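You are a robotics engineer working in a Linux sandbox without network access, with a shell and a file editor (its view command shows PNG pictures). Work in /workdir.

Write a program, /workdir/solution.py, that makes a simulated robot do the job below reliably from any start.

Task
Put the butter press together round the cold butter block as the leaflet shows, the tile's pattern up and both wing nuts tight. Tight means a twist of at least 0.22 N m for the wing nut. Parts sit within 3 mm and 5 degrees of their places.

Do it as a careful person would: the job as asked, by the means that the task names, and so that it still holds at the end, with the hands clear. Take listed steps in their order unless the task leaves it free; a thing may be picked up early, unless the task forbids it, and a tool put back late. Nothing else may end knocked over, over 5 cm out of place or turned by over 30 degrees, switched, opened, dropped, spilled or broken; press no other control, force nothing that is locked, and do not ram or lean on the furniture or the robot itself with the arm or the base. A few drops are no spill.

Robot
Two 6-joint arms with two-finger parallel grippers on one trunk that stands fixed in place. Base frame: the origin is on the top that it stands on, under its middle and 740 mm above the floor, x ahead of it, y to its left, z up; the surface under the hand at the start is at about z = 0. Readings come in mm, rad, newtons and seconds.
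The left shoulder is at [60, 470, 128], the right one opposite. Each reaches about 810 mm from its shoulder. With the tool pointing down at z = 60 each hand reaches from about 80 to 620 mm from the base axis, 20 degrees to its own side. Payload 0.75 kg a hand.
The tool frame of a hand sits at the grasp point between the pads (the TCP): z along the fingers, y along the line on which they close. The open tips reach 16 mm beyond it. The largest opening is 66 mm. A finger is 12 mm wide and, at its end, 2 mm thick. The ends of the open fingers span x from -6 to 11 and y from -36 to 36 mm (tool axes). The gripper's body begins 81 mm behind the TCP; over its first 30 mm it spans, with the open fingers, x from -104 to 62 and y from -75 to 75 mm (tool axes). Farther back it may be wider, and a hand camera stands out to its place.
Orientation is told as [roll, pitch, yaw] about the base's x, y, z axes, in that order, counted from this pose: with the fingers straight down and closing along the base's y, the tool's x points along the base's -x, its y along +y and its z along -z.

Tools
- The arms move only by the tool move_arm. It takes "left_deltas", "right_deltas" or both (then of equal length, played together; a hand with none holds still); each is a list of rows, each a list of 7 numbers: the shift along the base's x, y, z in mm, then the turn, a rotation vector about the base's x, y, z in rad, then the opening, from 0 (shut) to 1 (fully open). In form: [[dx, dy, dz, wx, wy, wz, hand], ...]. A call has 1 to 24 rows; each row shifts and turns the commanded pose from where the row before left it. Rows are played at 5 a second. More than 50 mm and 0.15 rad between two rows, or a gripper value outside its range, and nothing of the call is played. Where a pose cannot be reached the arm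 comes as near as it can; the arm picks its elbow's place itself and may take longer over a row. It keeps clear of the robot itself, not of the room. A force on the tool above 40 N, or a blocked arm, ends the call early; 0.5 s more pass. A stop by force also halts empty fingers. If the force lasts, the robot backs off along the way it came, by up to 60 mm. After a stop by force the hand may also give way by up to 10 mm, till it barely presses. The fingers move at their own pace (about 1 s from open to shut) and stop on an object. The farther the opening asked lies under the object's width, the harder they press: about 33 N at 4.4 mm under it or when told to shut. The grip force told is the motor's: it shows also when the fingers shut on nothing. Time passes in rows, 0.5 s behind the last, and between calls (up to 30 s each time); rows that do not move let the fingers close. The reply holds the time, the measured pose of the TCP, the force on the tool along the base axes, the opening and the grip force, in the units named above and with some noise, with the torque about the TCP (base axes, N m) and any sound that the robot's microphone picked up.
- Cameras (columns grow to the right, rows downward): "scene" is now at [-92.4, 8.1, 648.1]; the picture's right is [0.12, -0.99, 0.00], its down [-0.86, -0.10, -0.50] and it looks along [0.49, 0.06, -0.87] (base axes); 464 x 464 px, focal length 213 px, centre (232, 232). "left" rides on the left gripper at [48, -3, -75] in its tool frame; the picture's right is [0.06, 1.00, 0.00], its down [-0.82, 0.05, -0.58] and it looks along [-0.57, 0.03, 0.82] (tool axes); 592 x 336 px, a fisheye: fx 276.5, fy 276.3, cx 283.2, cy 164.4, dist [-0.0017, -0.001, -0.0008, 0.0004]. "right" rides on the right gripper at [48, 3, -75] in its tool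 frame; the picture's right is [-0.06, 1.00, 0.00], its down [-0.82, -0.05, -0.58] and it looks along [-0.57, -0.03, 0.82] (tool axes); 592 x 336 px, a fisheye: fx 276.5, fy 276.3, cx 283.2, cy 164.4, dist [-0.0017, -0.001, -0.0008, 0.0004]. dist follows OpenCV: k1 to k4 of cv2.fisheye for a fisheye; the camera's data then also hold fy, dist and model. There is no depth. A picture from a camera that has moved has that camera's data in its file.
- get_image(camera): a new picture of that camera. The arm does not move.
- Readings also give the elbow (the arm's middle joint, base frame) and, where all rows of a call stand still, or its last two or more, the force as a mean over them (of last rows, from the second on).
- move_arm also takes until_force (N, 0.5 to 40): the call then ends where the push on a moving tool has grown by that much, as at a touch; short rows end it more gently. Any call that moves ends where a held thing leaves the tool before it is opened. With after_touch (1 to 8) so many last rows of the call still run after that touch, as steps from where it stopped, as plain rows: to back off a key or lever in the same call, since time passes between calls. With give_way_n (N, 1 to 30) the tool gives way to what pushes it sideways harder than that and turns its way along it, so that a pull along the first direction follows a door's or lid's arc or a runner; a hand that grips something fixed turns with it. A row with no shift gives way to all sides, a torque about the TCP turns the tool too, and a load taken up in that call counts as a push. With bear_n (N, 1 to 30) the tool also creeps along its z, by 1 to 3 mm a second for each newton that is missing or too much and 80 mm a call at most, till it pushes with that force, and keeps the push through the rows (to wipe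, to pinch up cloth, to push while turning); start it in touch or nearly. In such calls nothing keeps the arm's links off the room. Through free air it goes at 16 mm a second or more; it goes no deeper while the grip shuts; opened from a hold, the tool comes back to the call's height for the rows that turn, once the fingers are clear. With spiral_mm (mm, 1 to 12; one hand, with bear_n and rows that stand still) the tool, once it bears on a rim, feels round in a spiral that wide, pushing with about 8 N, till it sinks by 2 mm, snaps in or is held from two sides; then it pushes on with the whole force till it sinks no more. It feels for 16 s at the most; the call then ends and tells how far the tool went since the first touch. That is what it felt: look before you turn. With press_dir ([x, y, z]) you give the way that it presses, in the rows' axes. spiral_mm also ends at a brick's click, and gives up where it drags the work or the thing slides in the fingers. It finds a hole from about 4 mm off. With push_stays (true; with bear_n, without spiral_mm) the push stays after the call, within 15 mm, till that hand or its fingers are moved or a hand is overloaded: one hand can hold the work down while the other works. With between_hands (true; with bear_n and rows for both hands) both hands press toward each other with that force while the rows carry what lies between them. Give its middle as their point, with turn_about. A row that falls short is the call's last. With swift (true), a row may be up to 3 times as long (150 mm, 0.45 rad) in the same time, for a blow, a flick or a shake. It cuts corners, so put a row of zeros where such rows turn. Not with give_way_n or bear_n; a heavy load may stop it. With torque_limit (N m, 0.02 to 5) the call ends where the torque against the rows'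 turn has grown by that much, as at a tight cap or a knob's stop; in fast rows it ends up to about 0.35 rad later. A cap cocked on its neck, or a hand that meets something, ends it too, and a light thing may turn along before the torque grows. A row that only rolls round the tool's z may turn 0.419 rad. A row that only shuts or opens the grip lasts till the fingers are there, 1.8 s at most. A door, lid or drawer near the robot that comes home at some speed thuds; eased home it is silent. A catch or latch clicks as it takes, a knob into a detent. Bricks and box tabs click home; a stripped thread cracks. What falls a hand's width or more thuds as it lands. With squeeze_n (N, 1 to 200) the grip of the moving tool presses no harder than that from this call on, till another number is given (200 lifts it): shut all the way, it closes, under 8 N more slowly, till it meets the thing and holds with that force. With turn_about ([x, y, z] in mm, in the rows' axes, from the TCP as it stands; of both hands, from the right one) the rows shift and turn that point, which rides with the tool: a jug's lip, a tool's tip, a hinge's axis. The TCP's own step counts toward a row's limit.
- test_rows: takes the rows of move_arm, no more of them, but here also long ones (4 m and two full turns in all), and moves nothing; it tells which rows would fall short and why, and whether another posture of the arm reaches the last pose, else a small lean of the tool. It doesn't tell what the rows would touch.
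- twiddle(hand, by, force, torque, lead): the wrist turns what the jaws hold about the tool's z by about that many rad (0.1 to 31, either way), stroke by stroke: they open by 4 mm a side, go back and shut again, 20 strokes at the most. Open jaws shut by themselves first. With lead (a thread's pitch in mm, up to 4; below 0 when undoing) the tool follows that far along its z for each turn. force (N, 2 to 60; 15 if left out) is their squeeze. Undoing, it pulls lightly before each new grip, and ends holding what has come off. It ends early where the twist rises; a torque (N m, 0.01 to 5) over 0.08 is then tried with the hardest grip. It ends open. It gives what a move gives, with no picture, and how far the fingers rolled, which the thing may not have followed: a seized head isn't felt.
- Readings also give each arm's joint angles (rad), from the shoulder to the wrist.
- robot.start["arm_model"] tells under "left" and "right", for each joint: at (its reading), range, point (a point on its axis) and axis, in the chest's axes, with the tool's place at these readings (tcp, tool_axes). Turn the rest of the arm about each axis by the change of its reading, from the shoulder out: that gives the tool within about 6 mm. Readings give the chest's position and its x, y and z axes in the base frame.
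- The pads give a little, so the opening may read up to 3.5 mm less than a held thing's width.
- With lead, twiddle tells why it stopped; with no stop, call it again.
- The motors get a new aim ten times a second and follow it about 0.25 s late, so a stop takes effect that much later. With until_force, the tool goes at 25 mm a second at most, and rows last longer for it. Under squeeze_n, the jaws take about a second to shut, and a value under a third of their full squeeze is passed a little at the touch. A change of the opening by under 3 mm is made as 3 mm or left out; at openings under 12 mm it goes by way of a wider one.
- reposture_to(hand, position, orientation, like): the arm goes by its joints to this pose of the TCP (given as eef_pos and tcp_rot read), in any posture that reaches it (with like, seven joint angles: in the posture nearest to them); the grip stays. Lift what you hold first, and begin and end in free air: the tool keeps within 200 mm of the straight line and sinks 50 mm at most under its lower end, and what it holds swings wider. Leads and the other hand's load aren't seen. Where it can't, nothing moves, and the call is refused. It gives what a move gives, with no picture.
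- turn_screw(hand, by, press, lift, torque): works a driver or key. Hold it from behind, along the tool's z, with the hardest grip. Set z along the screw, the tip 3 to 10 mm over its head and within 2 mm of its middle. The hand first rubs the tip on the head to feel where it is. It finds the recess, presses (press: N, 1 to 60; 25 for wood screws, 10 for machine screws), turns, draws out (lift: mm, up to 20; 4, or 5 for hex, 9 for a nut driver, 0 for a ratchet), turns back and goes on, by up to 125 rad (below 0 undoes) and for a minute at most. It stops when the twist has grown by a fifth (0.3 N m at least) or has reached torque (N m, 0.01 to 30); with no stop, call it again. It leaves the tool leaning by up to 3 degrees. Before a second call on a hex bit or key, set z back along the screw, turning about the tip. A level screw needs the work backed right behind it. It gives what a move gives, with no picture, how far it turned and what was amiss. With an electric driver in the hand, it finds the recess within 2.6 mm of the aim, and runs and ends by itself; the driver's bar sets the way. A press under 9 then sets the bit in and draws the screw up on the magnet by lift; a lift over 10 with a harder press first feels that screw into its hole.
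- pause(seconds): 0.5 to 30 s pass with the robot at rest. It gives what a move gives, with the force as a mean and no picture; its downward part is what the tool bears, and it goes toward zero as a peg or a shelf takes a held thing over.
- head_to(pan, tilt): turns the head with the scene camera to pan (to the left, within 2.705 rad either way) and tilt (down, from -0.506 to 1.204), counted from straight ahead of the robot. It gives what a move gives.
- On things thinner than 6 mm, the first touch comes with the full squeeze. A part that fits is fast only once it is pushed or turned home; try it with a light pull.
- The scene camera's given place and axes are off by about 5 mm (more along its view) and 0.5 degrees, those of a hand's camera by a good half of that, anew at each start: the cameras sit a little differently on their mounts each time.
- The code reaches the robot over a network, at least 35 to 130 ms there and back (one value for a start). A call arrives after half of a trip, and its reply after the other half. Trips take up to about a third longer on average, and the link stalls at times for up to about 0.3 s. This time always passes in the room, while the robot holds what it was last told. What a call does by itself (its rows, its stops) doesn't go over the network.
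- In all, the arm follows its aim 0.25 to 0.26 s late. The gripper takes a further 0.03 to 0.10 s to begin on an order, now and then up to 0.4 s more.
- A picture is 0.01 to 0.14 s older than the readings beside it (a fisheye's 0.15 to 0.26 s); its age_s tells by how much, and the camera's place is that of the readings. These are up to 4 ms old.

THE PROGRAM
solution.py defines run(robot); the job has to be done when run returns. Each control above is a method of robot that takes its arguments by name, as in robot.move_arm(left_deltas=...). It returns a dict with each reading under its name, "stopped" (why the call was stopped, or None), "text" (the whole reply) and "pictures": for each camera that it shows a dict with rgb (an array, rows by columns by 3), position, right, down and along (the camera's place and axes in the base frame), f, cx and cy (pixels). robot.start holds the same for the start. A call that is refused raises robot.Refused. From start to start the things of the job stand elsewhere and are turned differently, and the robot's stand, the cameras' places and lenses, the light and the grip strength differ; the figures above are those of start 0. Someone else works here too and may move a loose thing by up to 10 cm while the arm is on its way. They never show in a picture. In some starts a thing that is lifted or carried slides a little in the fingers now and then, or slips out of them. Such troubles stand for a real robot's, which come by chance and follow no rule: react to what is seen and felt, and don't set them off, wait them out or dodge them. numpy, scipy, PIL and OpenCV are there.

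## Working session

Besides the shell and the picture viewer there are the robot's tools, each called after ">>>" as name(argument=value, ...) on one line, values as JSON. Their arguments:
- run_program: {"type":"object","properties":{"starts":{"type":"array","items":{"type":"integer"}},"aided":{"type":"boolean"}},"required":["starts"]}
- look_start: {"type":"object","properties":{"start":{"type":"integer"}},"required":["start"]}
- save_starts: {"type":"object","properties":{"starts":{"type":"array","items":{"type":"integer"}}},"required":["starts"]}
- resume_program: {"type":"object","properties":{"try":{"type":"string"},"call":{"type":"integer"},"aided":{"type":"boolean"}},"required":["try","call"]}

Start 0 reads:
t: 0.0
left_eef_pos: [326.4, 434.1, 283.0]
left_tcp_rot: [0.003, 0.018, 0.0]
left_wrist_force: [0.1, -0.6, -0.5]
left_torque: [0.02, 0.02, 0.03]
left_gripper_width: 66.0
left_grip_force: 0.0
left_joint angles: [0.134, -0.274, 0.0, 1.677, 0.0, 1.756, 0.133]
left_elbow: [36.9, 473.0, 432.9]
right_eef_pos: [394.3, -469.8, 201.8]
right_tcp_rot: [0.0, 0.021, -0.002]
right_wrist_force: [0.2, 0.2, -0.7]
right_torque: [0.02, -0.04, 0.01]
right_gripper_width: 66.0
right_grip_force: 0.0
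right_joint angles: [0.002, -0.065, 0.0, 1.735, 0.0, 1.494, 0.002]
right_elbow: [99.9, -469.9, 431.1]
chest position: [-0.1, 0.0, 127.9]
chest axes: [[1.0, 0.0, 0.0], [0.0, 1.0, 0.0], [0.0, 0.0, 1.0]]
head pan, tilt: [0.12, 1.052]
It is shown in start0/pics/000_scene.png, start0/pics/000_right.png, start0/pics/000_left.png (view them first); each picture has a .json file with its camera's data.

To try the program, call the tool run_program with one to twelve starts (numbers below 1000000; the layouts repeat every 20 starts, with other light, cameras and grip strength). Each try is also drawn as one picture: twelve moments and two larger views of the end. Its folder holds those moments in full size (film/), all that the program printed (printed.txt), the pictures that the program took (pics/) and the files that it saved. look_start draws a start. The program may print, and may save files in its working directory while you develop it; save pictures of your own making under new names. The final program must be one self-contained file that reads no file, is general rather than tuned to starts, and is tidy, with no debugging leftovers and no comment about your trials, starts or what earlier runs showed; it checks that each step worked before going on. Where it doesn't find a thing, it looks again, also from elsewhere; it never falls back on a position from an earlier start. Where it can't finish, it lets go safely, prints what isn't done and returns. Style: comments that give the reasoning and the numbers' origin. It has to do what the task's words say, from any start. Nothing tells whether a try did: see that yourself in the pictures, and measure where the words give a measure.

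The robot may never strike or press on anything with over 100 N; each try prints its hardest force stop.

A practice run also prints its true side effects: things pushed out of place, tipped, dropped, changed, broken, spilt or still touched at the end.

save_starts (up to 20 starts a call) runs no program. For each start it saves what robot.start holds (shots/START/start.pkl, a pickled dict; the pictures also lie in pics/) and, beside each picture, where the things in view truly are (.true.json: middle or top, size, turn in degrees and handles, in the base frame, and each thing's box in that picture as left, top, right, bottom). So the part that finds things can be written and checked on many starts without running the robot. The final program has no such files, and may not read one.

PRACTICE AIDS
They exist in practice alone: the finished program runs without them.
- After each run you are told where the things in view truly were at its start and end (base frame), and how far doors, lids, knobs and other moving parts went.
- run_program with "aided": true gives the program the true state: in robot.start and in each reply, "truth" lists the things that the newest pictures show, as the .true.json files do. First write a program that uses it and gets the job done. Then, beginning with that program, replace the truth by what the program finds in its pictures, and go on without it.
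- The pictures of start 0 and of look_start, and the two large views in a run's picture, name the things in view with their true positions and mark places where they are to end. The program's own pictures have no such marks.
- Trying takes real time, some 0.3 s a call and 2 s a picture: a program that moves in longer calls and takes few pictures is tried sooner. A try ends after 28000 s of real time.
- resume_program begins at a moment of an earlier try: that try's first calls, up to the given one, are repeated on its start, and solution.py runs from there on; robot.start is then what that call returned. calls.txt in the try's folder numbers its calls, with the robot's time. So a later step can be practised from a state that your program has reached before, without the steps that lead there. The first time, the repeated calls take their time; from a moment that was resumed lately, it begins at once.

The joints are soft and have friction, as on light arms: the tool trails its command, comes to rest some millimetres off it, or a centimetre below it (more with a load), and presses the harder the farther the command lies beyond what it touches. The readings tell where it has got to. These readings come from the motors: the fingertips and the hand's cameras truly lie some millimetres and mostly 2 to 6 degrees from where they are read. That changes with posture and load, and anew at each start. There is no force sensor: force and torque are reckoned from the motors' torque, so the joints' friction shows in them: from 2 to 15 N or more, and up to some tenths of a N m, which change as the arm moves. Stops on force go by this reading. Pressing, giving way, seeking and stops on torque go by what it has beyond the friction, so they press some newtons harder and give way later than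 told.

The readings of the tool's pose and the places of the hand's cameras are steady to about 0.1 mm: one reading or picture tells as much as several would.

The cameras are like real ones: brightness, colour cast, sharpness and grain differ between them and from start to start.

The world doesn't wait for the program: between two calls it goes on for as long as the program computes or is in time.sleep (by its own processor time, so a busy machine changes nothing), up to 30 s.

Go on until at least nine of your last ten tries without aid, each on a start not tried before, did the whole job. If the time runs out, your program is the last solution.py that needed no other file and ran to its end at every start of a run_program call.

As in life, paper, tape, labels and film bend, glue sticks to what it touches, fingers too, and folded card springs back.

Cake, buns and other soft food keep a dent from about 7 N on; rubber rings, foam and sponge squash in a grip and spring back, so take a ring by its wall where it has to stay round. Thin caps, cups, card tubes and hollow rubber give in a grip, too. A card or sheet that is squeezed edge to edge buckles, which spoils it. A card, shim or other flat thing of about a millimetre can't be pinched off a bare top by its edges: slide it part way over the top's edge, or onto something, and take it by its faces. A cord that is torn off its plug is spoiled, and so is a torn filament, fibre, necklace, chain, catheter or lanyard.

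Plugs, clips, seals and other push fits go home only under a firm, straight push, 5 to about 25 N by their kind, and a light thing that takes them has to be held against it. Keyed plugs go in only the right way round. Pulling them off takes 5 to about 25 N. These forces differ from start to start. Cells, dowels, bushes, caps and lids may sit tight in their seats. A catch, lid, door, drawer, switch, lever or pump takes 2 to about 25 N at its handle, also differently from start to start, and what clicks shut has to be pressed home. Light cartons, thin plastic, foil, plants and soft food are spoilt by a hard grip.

```bash
cd /workdir; ls -laR . | head -60; cat start0/pics/*.json; nproc; free -g; python3 -c "import cv2, numpy, scipy, sys; print(cv2.__version__, numpy.__version__, scipy.__version__, sys.version)"
```

```text
.:
total 16
drwxr-xr-x  4 agent agent 4096 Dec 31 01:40 .
drwxr-xr-x 22 root  root  4096 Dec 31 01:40 ..
drwxr-xr-x  2 agent agent 4096 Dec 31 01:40 pics
drwxr-xr-x  3 agent agent 4096 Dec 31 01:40 start0

./pics:
total 8
drwxr-xr-x 2 agent agent 4096 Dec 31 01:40 .
drwxr-xr-x 4 agent agent 4096 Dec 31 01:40 ..

./start0:
total 12
drwxr-xr-x 3 agent agent 4096 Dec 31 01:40 .
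drwxr-xr-x 4 agent agent 4096 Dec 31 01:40 ..
drwxr-xr-x 2 agent agent 4096 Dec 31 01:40 pics

./start0/pics:
total 832
drwxr-xr-x 2 agent agent   4096 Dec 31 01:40 .
drwxr-xr-x 3 agent agent   4096 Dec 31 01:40 ..
-rw-r--r-- 1 agent agent    271 Jan  1  1970 000_left.json
-rw-r--r-- 1 agent agent 264308 Jan  1  1970 000_left.png
-rw-r--r-- 1 agent agent    274 Jan  1  1970 000_right.json
-rw-r--r-- 1 agent agent 241308 Jan  1  1970 000_right.png
-rw-r--r-- 1 agent agent    193 Jan  1  1970 000_scene.json
-rw-r--r-- 1 agent agent 320721 Jan  1  1970 000_scene.png
{"position": [280.0, 431.2, 358.8], "right": [-0.0593, 0.9982, 0.004], "down": [0.8264, 0.0468, 0.5611], "along": [0.5599, 0.0365, -0.8277], "f": 276.5, "cx": 283.2, "cy": 164.4, "fy": 276.3, "dist": [-0.0017, -0.001, -0.0008, 0.0004], "model": "fisheye", "age_s": 0.204}{"position": [348.6, -466.5, 277.4], "right": [0.0617, 0.9981, -0.0019], "down": [0.8286, -0.0502, 0.5576], "along": [0.5564, -0.036, -0.8301], "f": 276.5, "cx": 283.2, "cy": 164.4, "fy": 276.3, "dist": [-0.0017, -0.001, -0.0008, 0.0004], "model": "fisheye", "age_s": 0.174}{"position": [-92.4, 8.1, 648.1], "right": [0.1194, -0.9929, 0.0], "down": [-0.8626, -0.1037, -0.4951], "along": [0.4915, 0.0591, -0.8689], "f": 213.3, "cx": 232.0, "cy": 232.0, "age_s": 0.094}2
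               total        used        free      shared  buff/cache   available
Mem:               3           0           3           0           0           3
Swap:              0           0           0
4.12.0 2.3.5 1.16.1 3.13.15 (main, Aug  5 2026, 12:25:43) [GCC 15.3.0]
```

View /workdir/start0/pics/000_scene.png

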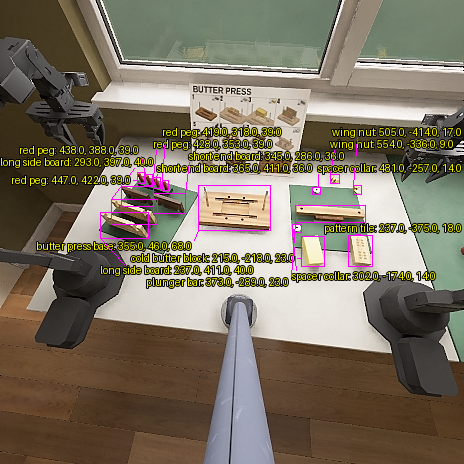

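View /workdir/start0/pics/000_right.png

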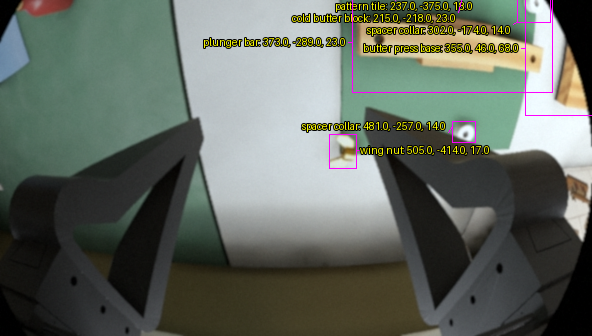

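View /workdir/start0/pics/000_left.png

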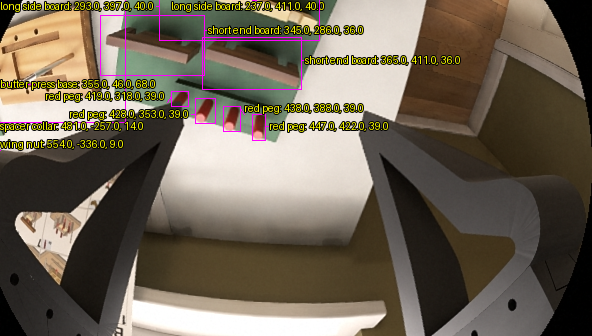

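>>> save_starts(starts=[0,1,2,3,4,5,6,7,8,9,10,11,12,13,14,15,16,17,18,19])

```text
shots/0: start.pkl, pics/000_scene.true.json, pics/000_right.true.json, pics/000_left.true.json
shots/1: start.pkl, pics/000_scene.true.json, pics/000_right.true.json, pics/000_left.true.json
shots/2: start.pkl, pics/000_scene.true.json, pics/000_right.true.json, pics/000_left.true.json
shots/3: start.pkl, pics/000_scene.true.json, pics/000_right.true.json, pics/000_left.true.json
shots/4: start.pkl, pics/000_scene.true.json, pics/000_right.true.json, pics/000_left.true.json
shots/5: start.pkl, pics/000_scene.true.json, pics/000_right.true.json, pics/000_left.true.json
shots/6: start.pkl, pics/000_scene.true.json, pics/000_right.true.json, pics/000_left.true.json
shots/7: start.pkl, pics/000_scene.true.json, pics/000_right.true.json, pics/000_left.true.json
shots/8: start.pkl, pics/000_scene.true.json, pics/000_right.true.json, pics/000_left.true.json
shots/9: start.pkl, pics/000_scene.true.json, pics/000_right.true.json, pics/000_left.true.json
shots/10: start.pkl, pics/000_scene.true.json, pics/000_right.true.json, pics/000_left.true.json
shots/11: start.pkl, pics/000_scene.true.json, pics/000_right.true.json, pics/000_left.true.json
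shots/12: start.pkl, pics/000_scene.true.json, pics/000_right.true.json, pics/000_left.true.json
shots/13: start.pkl, pics/000_scene.true.json, pics/000_right.true.json, pics/000_left.true.json
shots/14: start.pkl, pics/000_scene.true.json, pics/000_right.true.json, pics/000_left.true.json
shots/15: start.pkl, pics/000_scene.true.json, pics/000_right.true.json, pics/000_left.true.json
shots/16: start.pkl, pics/000_scene.true.json, pics/000_right.true.json, pics/000_left.true.json
shots/17: start.pkl, pics/000_scene.true.json, pics/000_right.true.json, pics/000_left.true.json
shots/18: start.pkl, pics/000_scene.true.json, pics/000_right.true.json, pics/000_left.true.json
shots/19: start.pkl, pics/000_scene.true.json, pics/000_right.true.json, pics/000_left.true.json
```

```bash
cd /workdir; ls shots/0 shots/0/pics; python3 -c "
import json
d=json.load(open('shots/0/pics/000_scene.true.json'))
if isinstance(d,dict):
    for k,v in d.items(): print(k,v)
else:
    for x in d: print(x)
"
python3 -c "
import pickle
d=pickle.load(open('shots/0/start.pkl','rb'))
for k,v in d.items():
    if k=='pictures':
        for c,p in v.items(): print(c,{a:(b.shape if hasattr(b,'shape') and a=='rgb' else b) for a,b in p.items()})
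    else: print(k,':',v)
"
```

```text
shots/0:
pics
start.pkl

shots/0/pics:
000_left.json
000_left.png
000_left.true.json
000_right.json
000_right.png
000_right.true.json
000_scene.json
000_scene.png
000_scene.true.json
time_s 0.0
things [{'name': 'butter press base', 'centre': [355.0, 46.0, 68.0], 'size': [250.0, 136.0, 136.0], 'yaw': -89.0, 'tilt': 0, 'foot_top_z': [0.0, 137.0], 'box': [198, 185, 270, 230]}, {'name': 'pattern tile', 'centre': [237.0, -375.0, 18.0], 'size': [98.0, 50.0, 20.0], 'yaw': 179.0, 'tilt': 0, 'foot_top_z': [8.0, 28.0], 'box': [348, 235, 372, 266]}, {'name': 'cold butter block', 'centre': [215.0, -218.0, 23.0], 'size': [92.0, 48.0, 34.0], 'yaw': 11.0, 'tilt': 7, 'foot_top_z': [0.0, 46.0], 'box': [301, 236, 324, 266]}, {'name': 'long side board', 'centre': [237.0, 411.0, 40.0], 'size': [156.0, 12.0, 64.0], 'yaw': -105.0, 'tilt': 0, 'foot_top_z': [8.0, 72.0], 'box': [100, 212, 148, 238]}, {'name': 'short end board', 'centre': [365.0, 411.0, 36.0], 'size': [108.0, 12.0, 56.0], 'yaw': -105.0, 'tilt': 0, 'foot_top_z': [8.0, 64.0], 'box': [121, 186, 153, 206]}, {'name': 'spacer collar', 'centre': [302.0, -174.0, 14.0], 'size': [26.0, 25.0, 12.0], 'yaw': 2.0, 'tilt': 0, 'foot_top_z': [8.0, 20.0], 'box': [292, 224, 301, 232]}, {'name': 'long side board', 'centre': [293.0, 397.0, 40.0], 'size': [156.0, 12.0, 64.0], 'yaw': -105.0, 'tilt': 0, 'foot_top_z': [8.0, 72.0], 'box': [111, 199, 157, 224]}, {'name': 'short end board', 'centre': [345.0, 286.0, 36.0], 'size': [108.0, 12.0, 56.0], 'yaw': -105.0, 'tilt': 0, 'foot_top_z': [8.0, 64.0], 'box': [153, 193, 185, 213]}, {'name': 'spacer collar', 'centre': [481.0, -257.0, 14.0], 'size': [26.0, 25.0, 12.0], 'yaw': -133.0, 'tilt': 0, 'foot_top_z': [8.0, 20.0], 'box': [312, 187, 320, 194]}, {'name': 'red peg',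 'centre': [447.0, 422.0, 39.0], 'size': [14.0, 14.0, 62.0], 'yaw': 75.0, 'tilt': 0, 'foot_top_z': [8.0, 70.0], 'box': [137, 172, 144, 183]}, {'name': 'red peg', 'centre': [438.0, 388.0, 39.0], 'size': [14.0, 14.0, 62.0], 'yaw': 75.0, 'tilt': 0, 'foot_top_z': [8.0, 70.0], 'box': [145, 174, 152, 185]}, {'name': 'red peg', 'centre': [428.0, 353.0, 39.0], 'size': [14.0, 14.0, 62.0], 'yaw': 75.0, 'tilt': 0, 'foot_top_z': [8.0, 70.0], 'box': [153, 177, 160, 188]}, {'name': 'red peg', 'centre': [419.0, 318.0, 39.0], 'size': [14.0, 14.0, 62.0], 'yaw': 75.0, 'tilt': 0, 'foot_top_z': [8.0, 70.0], 'box': [162, 180, 168, 190]}, {'name': 'plunger bar', 'centre': [373.0, -289.0, 23.0], 'size': [236.0, 53.0, 30.0], 'yaw': -89.0, 'tilt': 0, 'foot_top_z': [8.0, 38.0], 'box': [295, 205, 365, 222]}, {'name': 'wing nut', 'centre': [554.0, -336.0, 9.0], 'size': [44.0, 18.0, 25.0], 'yaw': -126.0, 'tilt': 90, 'foot_top_z': [-7.0, 24.0], 'box': [330, 174, 339, 183]}, {'name': 'wing nut', 'centre': [505.0, -414.0, 17.0], 'size': [44.0, 18.0, 25.0], 'yaw': -12.0, 'tilt': 90, 'foot_top_z': [8.0, 26.0], 'box': [353, 185, 361, 194]}]
stopped : None
text : t: 0.0
left_eef_pos: [326.4, 434.1, 283.0]
left_tcp_rot: [0.003, 0.018, 0.0]
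left_wrist_force: [0.1, -0.6, -0.5]
left_torque: [0.02, 0.02, 0.03]
left_gripper_width: 66.0
left_grip_force: 0.0
left_joint angles: [0.134, -0.274, 0.0, 1.677, 0.0, 1.756, 0.133]
left_elbow: [36.9, 473.0, 432.9]
right_eef_pos: [394.3, -469.8, 201.8]
right_tcp_rot: [0.0, 0.021, -0.002]
right_wrist_force: [0.2, 0.2, -0.7]
right_torque: [0.02, -0.04, 0.01]
right_gripper_width: 66.0
right_grip_force: 0.0
right_joint angles: [0.002, -0.065, 0.0, 1.735, 0.0, 1.494, 0.002]
right_elbow: [99.9, -469.9, 431.1]
chest position: [-0.1, 0.0, 127.9]
chest axes: [[1.0, 0.0, 0.0], [0.0, 1.0, 0.0], [0.0, 0.0, 1.0]]
head pan, tilt: [0.12, 1.052]
t : 0.0
left_eef_pos : [326.4, 434.1, 283.0]
left_tcp_rot : [0.003, 0.018, 0.0]
left_wrist_force : [0.1, -0.6, -0.5]
left_torque : [0.02, 0.02, 0.03]
left_gripper_width : 66.0
left_grip_force : 0.0
left_joint angles : [0.134, -0.274, 0.0, 1.677, 0.0, 1.756, 0.133]
left_elbow : [36.9, 473.0, 432.9]
right_eef_pos : [394.3, -469.8, 201.8]
right_tcp_rot : [0.0, 0.021, -0.002]
right_wrist_force : [0.2, 0.2, -0.7]
right_torque : [0.02, -0.04, 0.01]
right_gripper_width : 66.0
right_grip_force : 0.0
right_joint angles : [0.002, -0.065, 0.0, 1.735, 0.0, 1.494, 0.002]
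right_elbow : [99.9, -469.9, 431.1]
chest position : [-0.1, 0.0, 127.9]
chest axes : [[1.0, 0.0, 0.0], [0.0, 1.0, 0.0], [0.0, 0.0, 1.0]]
head pan, tilt : [0.12, 1.052]
scene {'position': array([-92.4,   8.1, 648.1]), 'right': array([ 0.1194, -0.9929,  0.    ]), 'down': array([-0.8626, -0.1037, -0.4951]), 'along': array([ 0.4915,  0.0591, -0.8689]), 'f': 213.3, 'cx': 232.0, 'cy': 232.0, 'age_s': 0.094, 'rgb': (464, 464, 3)}
right {'position': array([ 348.6, -466.5,  277.4]), 'right': array([ 0.0617,  0.9981, -0.0019]), 'down': array([ 0.8286, -0.0502,  0.5576]), 'along': array([ 0.5564, -0.036 , -0.8301]), 'f': 276.5, 'cx': 283.2, 'cy': 164.4, 'fy': 276.3, 'dist': array([-0.0017, -0.001 , -0.0008,  0.0004]), 'model': 'fisheye', 'age_s': 0.174, 'rgb': (336, 592, 3)}
left {'position': array([280. , 431.2, 358.8]), 'right': array([-0.0593,  0.9982,  0.004 ]), 'down': array([0.8264, 0.0468, 0.5611]), 'along': array([ 0.5599,  0.0365, -0.8277]), 'f': 276.5, 'cx': 283.2, 'cy': 164.4, 'fy': 276.3, 'dist': array([-0.0017, -0.001 , -0.0008,  0.0004]), 'model': 'fisheye', 'age_s': 0.204, 'rgb': (336, 592, 3)}
arm_model : {'left': {'at': [0.13422, -0.27314, 0.0, 1.67744, -0.00087, 1.7551, 0.13317], 'range': [[-3.05433, 3.05433], [-1.81514, 1.22173], [0.0, 0.0], [0.03491, 3.10669], [-3.05433, 3.05433], [-1.8326, 2.19911], [-3.05433, 3.05433]], 'point': [[60.0, 470.0, -48.0], [60.0, 470.0, 0.0], [60.0, 470.0, 0.0], [36.6, 473.2, 305.0], [232.1, 446.8, 338.1], [329.8, 433.6, 354.7], [328.0, 433.9, 250.0]], 'axis': [[0.0, 0.0, -1.0], [0.1337, 0.991, 0.0], [0.0, 0.0, 0.0], [0.1337, 0.991, 0.0], [-0.9773, 0.1319, -0.1658], [0.1336, 0.991, 0.0008], [0.0175, -0.0032, 0.9998]], 'slides': [False, False, False, False, False, False, False], 'tcp': [326.4, 434.2, 155.0], 'tool_axes': [[-0.9999,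 0.0, 0.0167], [0.0, 1.0, 0.0032], [-0.0167, 0.0032, -0.9999]]}, 'right': {'at': [0.00105, -0.06458, 0.0, 1.73433, -0.00035, 1.4933, 0.00175], 'range': [[-3.05433, 3.05433], [-1.81514, 1.22173], [0.0, 0.0], [0.03491, 3.10669], [-3.05433, 3.05433], [-1.8326, 2.19911], [-3.05433, 3.05433]], 'point': [[60.0, -470.0, -48.0], [60.0, -470.0, 0.0], [60.0, -470.0, 0.0], [100.1, -470.0, 303.3], [299.1, -469.7, 283.5], [398.6, -469.6, 273.6], [396.3, -469.7, 168.9]], 'axis': [[0.0, 0.0, 1.0], [-0.0011, 1.0, 0.0], [0.0, 0.0, 0.0], [-0.0011, 1.0, 0.0], [0.9951, 0.0011, -0.0988], [-0.0012, 1.0, -0.0004], [-0.0215, -0.0005, -0.9998]], 'slides': [False, False, False, False, False, False, False], 'tcp': [394.4, -469.7, 73.9], 'tool_axes': [[-0.9998, 0.0014, 0.0207], [0.0014, 1.0, -0.0005], [-0.0207, -0.0005, -0.9998]]}}
```

```bash
cd /workdir; mkdir -p v; python3 -c "
from PIL import Image
im=Image.open('shots/0/pics/000_scene.png')
im.crop((80,70,400,290)).resize((1600,1100),Image.LANCZOS).save('v/a.png')
"
```

```text
(no output)
```

View /workdir/v/a.png

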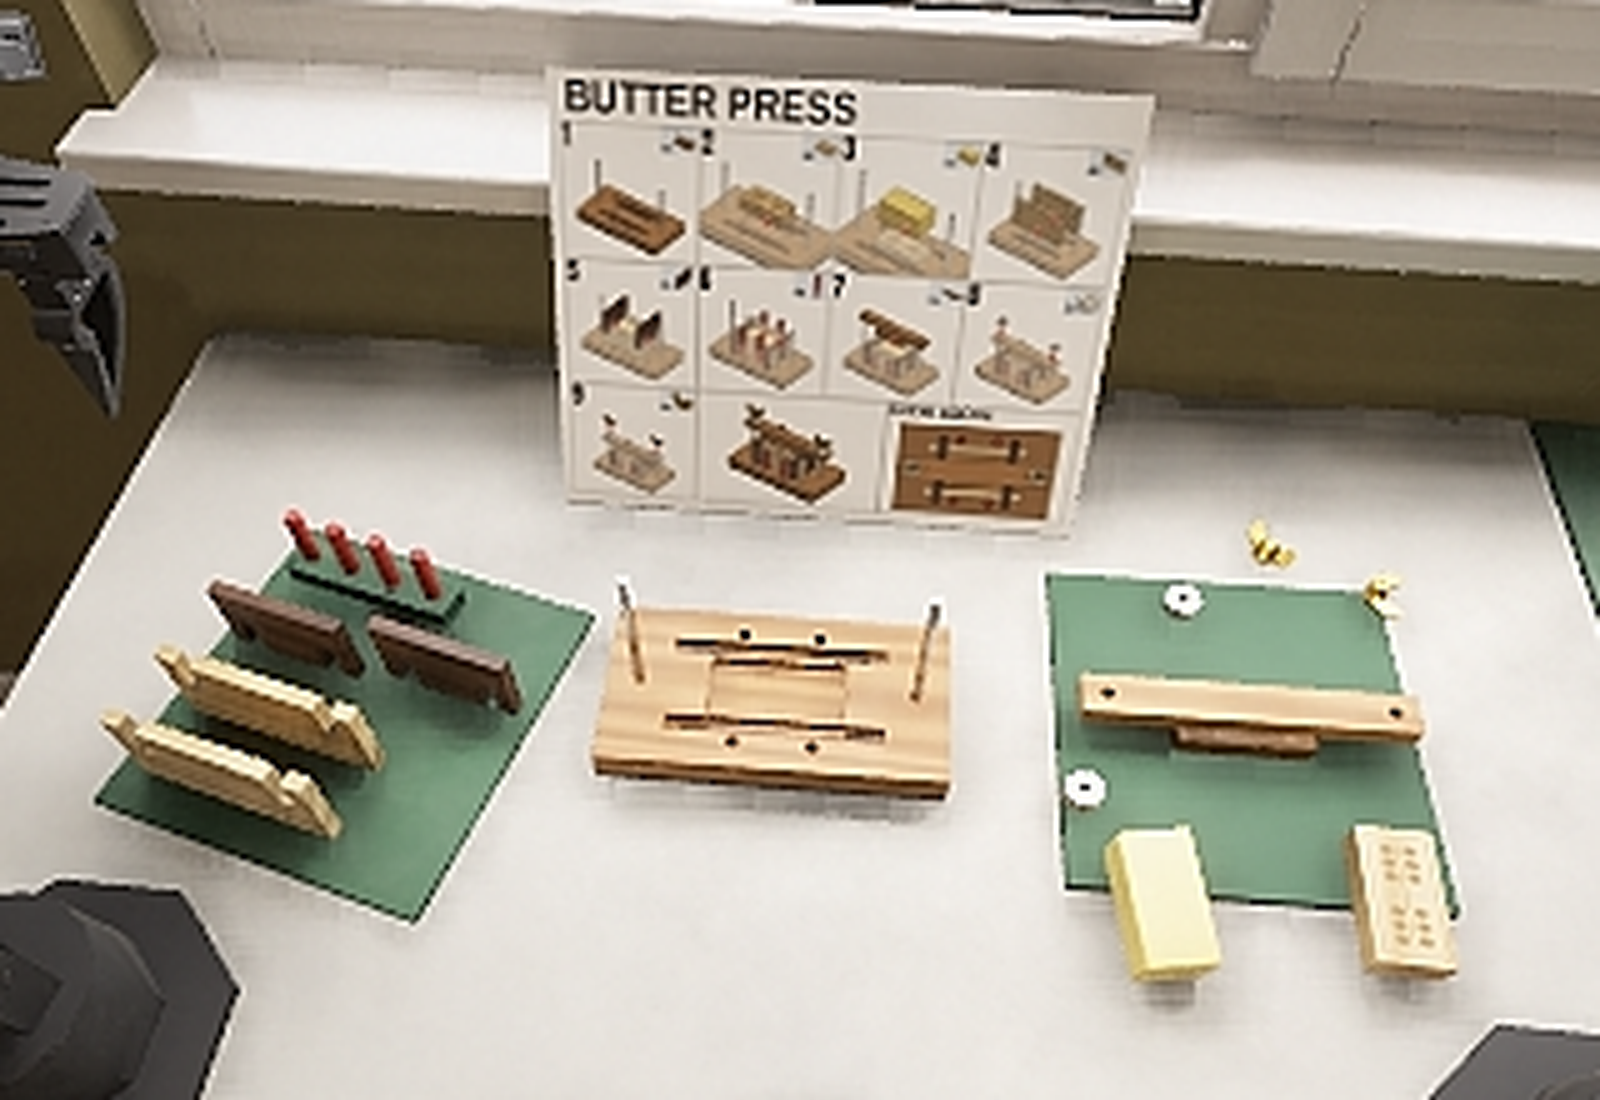

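```bash
cd /workdir; python3 -c "
from PIL import Image
for k in range(2):
    W=Image.new('RGB',(464*4,464*3))
    for i in range(10):
        im=Image.open(f'shots/{k*10+i}/pics/000_scene.png')
        W.paste(im,((i%4)*464,(i//4)*464))
    W.save(f'v/all{k}.png')
import json
for s in range(20):
    d=json.load(open(f'shots/{s}/pics/000_scene.true.json'))
    print('start',s, len(d['things']))
    for t in sorted(d['things'],key=lambda t:t['name']): print('   ',t['name'],t['centre'],t['size'],t['yaw'],t['tilt'],t['foot_top_z'], {k:v for k,v in t.items() if k not in ('name','centre','size','yaw','tilt','foot_top_z','box')} or '')
" > v/truth.txt; head -130 v/truth.txt
```

```text
start 0 16
    butter press base [355.0, 46.0, 68.0] [250.0, 136.0, 136.0] -89.0 0 [0.0, 137.0] 
    cold butter block [215.0, -218.0, 23.0] [92.0, 48.0, 34.0] 11.0 7 [0.0, 46.0] 
    long side board [237.0, 411.0, 40.0] [156.0, 12.0, 64.0] -105.0 0 [8.0, 72.0] 
    long side board [293.0, 397.0, 40.0] [156.0, 12.0, 64.0] -105.0 0 [8.0, 72.0] 
    pattern tile [237.0, -375.0, 18.0] [98.0, 50.0, 20.0] 179.0 0 [8.0, 28.0] 
    plunger bar [373.0, -289.0, 23.0] [236.0, 53.0, 30.0] -89.0 0 [8.0, 38.0] 
    red peg [447.0, 422.0, 39.0] [14.0, 14.0, 62.0] 75.0 0 [8.0, 70.0] 
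    red peg [438.0, 388.0, 39.0] [14.0, 14.0, 62.0] 75.0 0 [8.0, 70.0] 
    red peg [428.0, 353.0, 39.0] [14.0, 14.0, 62.0] 75.0 0 [8.0, 70.0] 
    red peg [419.0, 318.0, 39.0] [14.0, 14.0, 62.0] 75.0 0 [8.0, 70.0] 
    short end board [365.0, 411.0, 36.0] [108.0, 12.0, 56.0] -105.0 0 [8.0, 64.0] 
    short end board [345.0, 286.0, 36.0] [108.0, 12.0, 56.0] -105.0 0 [8.0, 64.0] 
    spacer collar [302.0, -174.0, 14.0] [26.0, 25.0, 12.0] 2.0 0 [8.0, 20.0] 
    spacer collar [481.0, -257.0, 14.0] [26.0, 25.0, 12.0] -133.0 0 [8.0, 20.0] 
    wing nut [554.0, -336.0, 9.0] [44.0, 18.0, 25.0] -126.0 90 [-7.0, 24.0] 
    wing nut [505.0, -414.0, 17.0] [44.0, 18.0, 25.0] -12.0 90 [8.0, 26.0] 
start 1 16
    butter press base [344.0, 46.0, 68.0] [250.0, 136.0, 136.0] -90.0 0 [0.0, 137.0] 
    cold butter block [167.0, -146.0, 23.0] [92.0, 48.0, 34.0] 72.0 15 [0.0, 45.0] 
    long side board [202.0, 387.0, 40.0] [156.0, 12.0, 64.0] -96.0 0 [8.0, 72.0] 
    long side board [260.0, 381.0, 40.0] [156.0, 12.0, 64.0] -96.0 0 [8.0, 72.0] 
    pattern tile [187.0, -327.0, 18.0] [98.0, 50.0, 20.0] -122.0 0 [8.0, 28.0] 
    plunger bar [320.0, -272.0, 23.0] [236.0, 53.0, 30.0] -90.0 0 [8.0, 38.0] 
    red peg [407.0, 431.0, 39.0] [14.0, 14.0, 62.0] 84.0 0 [8.0, 70.0] 
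    red peg [404.0, 395.0, 39.0] [14.0, 14.0, 62.0] 84.0 0 [8.0, 70.0] 
    red peg [400.0, 359.0, 39.0] [14.0, 14.0, 62.0] 84.0 0 [8.0, 70.0] 
    red peg [397.0, 323.0, 39.0] [14.0, 14.0, 62.0] 84.0 0 [8.0, 70.0] 
    short end board [329.0, 406.0, 36.0] [108.0, 12.0, 56.0] -96.0 0 [8.0, 64.0] 
    short end board [328.0, 280.0, 36.0] [108.0, 12.0, 56.0] -96.0 0 [8.0, 64.0] 
    spacer collar [466.0, -355.0, 11.0] [26.0, 25.0, 12.0] -94.0 30 [-1.0, 23.0] 
    spacer collar [424.0, -348.0, 14.0] [26.0, 25.0, 12.0] -94.0 0 [8.0, 20.0] 
    wing nut [418.0, -109.0, 9.0] [44.0, 18.0, 25.0] 47.0 90 [-7.0, 24.0] 
    wing nut [391.0, -399.0, 17.0] [44.0, 18.0, 25.0] -141.0 90 [8.0, 26.0] 
start 2 16
    butter press base [322.0, 1.0, 68.0] [250.0, 136.0, 136.0] -177.0 0 [0.0, 137.0] 
    cold butter block [253.0, -163.0, 25.0] [92.0, 48.0, 34.0] 32.0 0 [8.0, 42.0] 
    long side board [256.0, 409.0, 40.0] [156.0, 12.0, 64.0] -96.0 0 [8.0, 72.0] 
    long side board [313.0, 403.0, 40.0] [156.0, 12.0, 64.0] -96.0 0 [8.0, 72.0] 
    pattern tile [220.0, -345.0, 17.0] [98.0, 50.0, 20.0] -117.0 9 [0.0, 33.0] 
    plunger bar [370.0, -222.0, 23.0] [236.0, 53.0, 30.0] -90.0 0 [8.0, 38.0] 
    red peg [461.0, 451.0, 39.0] [14.0, 14.0, 62.0] 84.0 0 [8.0, 70.0] 
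    red peg [458.0, 415.0, 39.0] [14.0, 14.0, 62.0] 84.0 0 [8.0, 70.0] 
    red peg [454.0, 379.0, 39.0] [14.0, 14.0, 62.0] 84.0 0 [8.0, 70.0] 
    red peg [450.0, 344.0, 39.0] [14.0, 14.0, 62.0] 84.0 0 [8.0, 70.0] 
    short end board [382.0, 428.0, 36.0] [108.0, 12.0, 56.0] -96.0 0 [8.0, 64.0] 
    short end board [381.0, 301.0, 36.0] [108.0, 12.0, 56.0] -96.0 0 [8.0, 64.0] 
    spacer collar [515.0, -233.0, 12.0] [26.0, 25.0, 12.0] 176.0 32 [-1.0, 24.0] 
    spacer collar [312.0, -278.0, 14.0] [26.0, 25.0, 12.0] -62.0 0 [8.0, 20.0] 
    wing nut [445.0, -257.0, 17.0] [44.0, 18.0, 25.0] -9.0 90 [8.0, 26.0] 
    wing nut [445.0, -102.0, 17.0] [44.0, 18.0, 25.0] -19.0 90 [8.0, 26.0] 
start 3 16
    butter press base [319.0, 80.0, 68.0] [250.0, 136.0, 136.0] 65.0 0 [0.0, 137.0] 
    cold butter block [102.0, -129.0, 17.0] [92.0, 48.0, 34.0] -4.0 0 [0.0, 34.0] 
    long side board [268.0, 455.0, 40.0] [156.0, 12.0, 64.0] -97.0 0 [8.0, 72.0] 
    long side board [325.0, 448.0, 40.0] [156.0, 12.0, 64.0] -97.0 0 [8.0, 72.0] 
    pattern tile [216.0, -287.0, 16.0] [98.0, 50.0, 20.0] -123.0 8 [0.0, 32.0] 
    plunger bar [370.0, -222.0, 23.0] [236.0, 53.0, 30.0] -90.0 0 [8.0, 38.0] 
    red peg [474.0, 493.0, 39.0] [14.0, 14.0, 62.0] 83.0 0 [8.0, 70.0] 
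    red peg [470.0, 457.0, 39.0] [14.0, 14.0, 62.0] 83.0 0 [8.0, 70.0] 
    red peg [465.0, 421.0, 39.0] [14.0, 14.0, 62.0] 83.0 0 [8.0, 70.0] 
    red peg [460.0, 385.0, 39.0] [14.0, 14.0, 62.0] 83.0 0 [8.0, 70.0] 
    short end board [395.0, 471.0, 36.0] [108.0, 12.0, 56.0] -97.0 0 [8.0, 64.0] 
    short end board [390.0, 344.0, 36.0] [108.0, 12.0, 56.0] -97.0 0 [8.0, 64.0] 
    spacer collar [422.0, -275.0, 14.0] [26.0, 25.0, 12.0] 1.0 0 [8.0, 20.0] 
    spacer collar [425.0, -234.0, 14.0] [26.0, 25.0, 12.0] 180.0 0 [8.0, 20.0] 
    wing nut [514.0, -278.0, 10.0] [44.0, 18.0, 25.0] -76.0 86 [0.0, 20.0] 
    wing nut [512.0, -187.0, 17.0] [44.0, 18.0, 25.0] 116.0 90 [8.0, 26.0] 
start 4 16
    butter press base [305.0, 109.0, 68.0] [250.0, 136.0, 136.0] 167.0 0 [0.0, 137.0] 
    cold butter block [213.0, -187.0, 23.0] [92.0, 48.0, 34.0] -171.0 7 [0.0, 46.0] 
    long side board [247.0, 432.0, 40.0] [156.0, 12.0, 64.0] -104.0 0 [8.0, 72.0] 
    long side board [304.0, 418.0, 40.0] [156.0, 12.0, 64.0] -104.0 0 [8.0, 72.0] 
    pattern tile [182.0, -279.0, 14.0] [98.0, 50.0, 20.0] -155.0 5 [0.0, 29.0] 
    plunger bar [370.0, -222.0, 23.0] [236.0, 53.0, 30.0] -90.0 0 [8.0, 38.0] 
    red peg [457.0, 445.0, 39.0] [14.0, 14.0, 62.0] 76.0 0 [8.0, 70.0] 
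    red peg [448.0, 410.0, 39.0] [14.0, 14.0, 62.0] 76.0 0 [8.0, 70.0] 
    red peg [439.0, 376.0, 39.0] [14.0, 14.0, 62.0] 76.0 0 [8.0, 70.0] 
    red peg [431.0, 341.0, 39.0] [14.0, 14.0, 62.0] 76.0 0 [8.0, 70.0] 
    short end board [375.0, 433.0, 36.0] [108.0, 12.0, 56.0] -104.0 0 [8.0, 64.0] 
    short end board [356.0, 308.0, 36.0] [108.0, 12.0, 56.0] -104.0 0 [8.0, 64.0] 
    spacer collar [455.0, -85.0, 11.0] [26.0, 25.0, 12.0] -21.0 29 [-2.0, 24.0] 
    spacer collar [449.0, -359.0, 11.0] [26.0, 25.0, 12.0] -93.0 28 [0.0, 23.0] 
    wing nut [523.0, -237.0, 9.0] [44.0, 18.0, 25.0] 3.0 90 [-7.0, 24.0] 
    wing nut [474.0, -307.0, 17.0] [44.0, 18.0, 25.0] 127.0 90 [8.0, 26.0] 
start 5 16
    butter press base [344.0, 127.0, 68.0] [250.0, 136.0, 136.0] -176.0 0 [0.0, 137.0] 
    cold butter block [172.0, -161.0, 17.0] [92.0, 48.0, 34.0] -103.0 0 [0.0, 34.0] 
    long side board [260.0, 392.0, 40.0] [156.0, 12.0, 64.0] -89.0 0 [8.0, 72.0] 
    long side board [318.0, 394.0, 40.0] [156.0, 12.0, 64.0] -89.0 0 [8.0, 72.0] 
    pattern tile [215.0, -348.0, 16.0] [98.0, 50.0, 20.0] 159.0 7 [0.0, 33.0] 
    plunger bar [345.0, -307.0, 23.0] [236.0, 53.0, 30.0] -85.0 0 [8.0, 38.0] 
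    red peg [459.0, 460.0, 39.0] [14.0, 14.0, 62.0] 91.0 0 [8.0, 70.0] 
    red peg [459.0, 424.0, 39.0] [14.0, 14.0, 62.0] 91.0 0 [8.0, 70.0] 
    red peg [460.0, 388.0, 39.0] [14.0, 14.0, 62.0] 91.0 0 [8.0, 70.0] 
    red peg [461.0, 352.0, 39.0] [14.0, 14.0, 62.0] 91.0 0 [8.0, 70.0] 
    short end board [383.0, 427.0, 36.0] [108.0, 12.0, 56.0] -89.0 0 [8.0, 64.0] 
    short end board [398.0, 301.0, 36.0] [108.0, 12.0, 56.0] -89.0 0 [8.0, 64.0] 
    spacer collar [474.0, -283.0, 14.0] [26.0, 25.0, 12.0] 135.0 0 [8.0, 20.0] 
    spacer collar [488.0, -86.0, 11.0] [26.0, 25.0, 12.0] -111.0 32 [-2.0, 25.0] 
    wing nut [290.0, -138.0, 17.0] [44.0, 18.0, 25.0] 69.0 90 [8.0, 26.0] 
    wing nut [504.0, -357.0, 9.0] [44.0, 18.0, 25.0] 150.0 90 [-7.0, 24.0] 
start 6 16
    butter press base [321.0, -48.0, 68.0] [250.0, 136.0, 136.0] 171.0 0 [0.0, 137.0] 
    cold butter block [259.0, -212.0, 25.0] [92.0, 48.0, 34.0] 84.0 0 [8.0, 42.0] 
    long side board [252.0, 317.0, 40.0] [156.0, 12.0, 64.0] -97.0 0 [8.0, 72.0] 
    long side board [310.0, 310.0, 40.0] [156.0, 12.0, 64.0] -97.0 0 [8.0, 72.0] 
    pattern tile [243.0, -345.0, 18.0] [98.0, 50.0, 20.0] -26.0 0 [8.0, 28.0] 
    plunger bar [347.0, -306.0, 23.0] [236.0, 53.0, 30.0] -91.0 0 [8.0, 38.0] 
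    red peg [458.0, 355.0, 39.0] [14.0, 14.0, 62.0] 83.0 0 [8.0, 70.0] 
    red peg [454.0, 320.0, 39.0] [14.0, 14.0, 62.0] 83.0 0 [8.0, 70.0] 
    red peg [449.0, 284.0, 39.0] [14.0, 14.0, 62.0] 83.0 0 [8.0, 70.0] 
    red peg [445.0, 248.0, 39.0] [14.0, 14.0, 62.0] 83.0 0 [8.0, 70.0] 
    short end board [379.0, 333.0, 36.0] [108.0, 12.0, 56.0] -97.0 0 [8.0, 64.0] 
    short end board [375.0, 207.0, 36.0] [108.0, 12.0, 56.0] -97.0 0 [8.0, 64.0] 
    spacer collar [470.0, -188.0, 14.0] [26.0, 25.0, 12.0] 10.0 0 [8.0, 20.0] 
    spacer collar [496.0, -343.0, 10.0] [26.0, 25.0, 12.0] -25.0 23 [-2.0, 22.0] 
    wing nut [395.0, -331.0, 17.0] [44.0, 18.0, 25.0] 92.0 90 [8.0, 26.0] 
    wing nut [408.0, -226.0, 17.0] [44.0, 18.0, 25.0] -72.0 90 [8.0, 26.0] 
start 7 16
    butter press base [337.0, 67.0, 68.0] [250.0, 136.0, 136.0] 4.0 0 [0.0, 137.0] 
    cold butter block [198.0, -152.0, 22.0] [92.0, 48.0, 34.0] -180.0 6 [0.0, 45.0] 
    long side board [237.0, 330.0, 40.0] [156.0, 12.0, 64.0] -85.0 0 [8.0, 72.0] 
    long side board [295.0, 335.0, 40.0] [156.0, 12.0, 64.0] -85.0 0 [8.0, 72.0] 
    pattern tile [243.0, -259.0, 18.0] [98.0, 50.0, 20.0] 15.0 0 [8.0, 28.0] 
    plunger bar [348.0, -236.0, 23.0] [236.0, 53.0, 30.0] -104.0 0 [8.0, 38.0] 
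    red peg [431.0, 411.0, 39.0] [14.0, 14.0, 62.0] 95.0 0 [8.0, 70.0] 
    red peg [434.0, 375.0, 39.0] [14.0, 14.0, 62.0] 95.0 0 [8.0, 70.0] 
    red peg [437.0, 339.0, 39.0] [14.0, 14.0, 62.0] 95.0 0 [8.0, 70.0] 
    red peg [440.0, 303.0, 39.0] [14.0, 14.0, 62.0] 95.0 0 [8.0, 70.0] 
```

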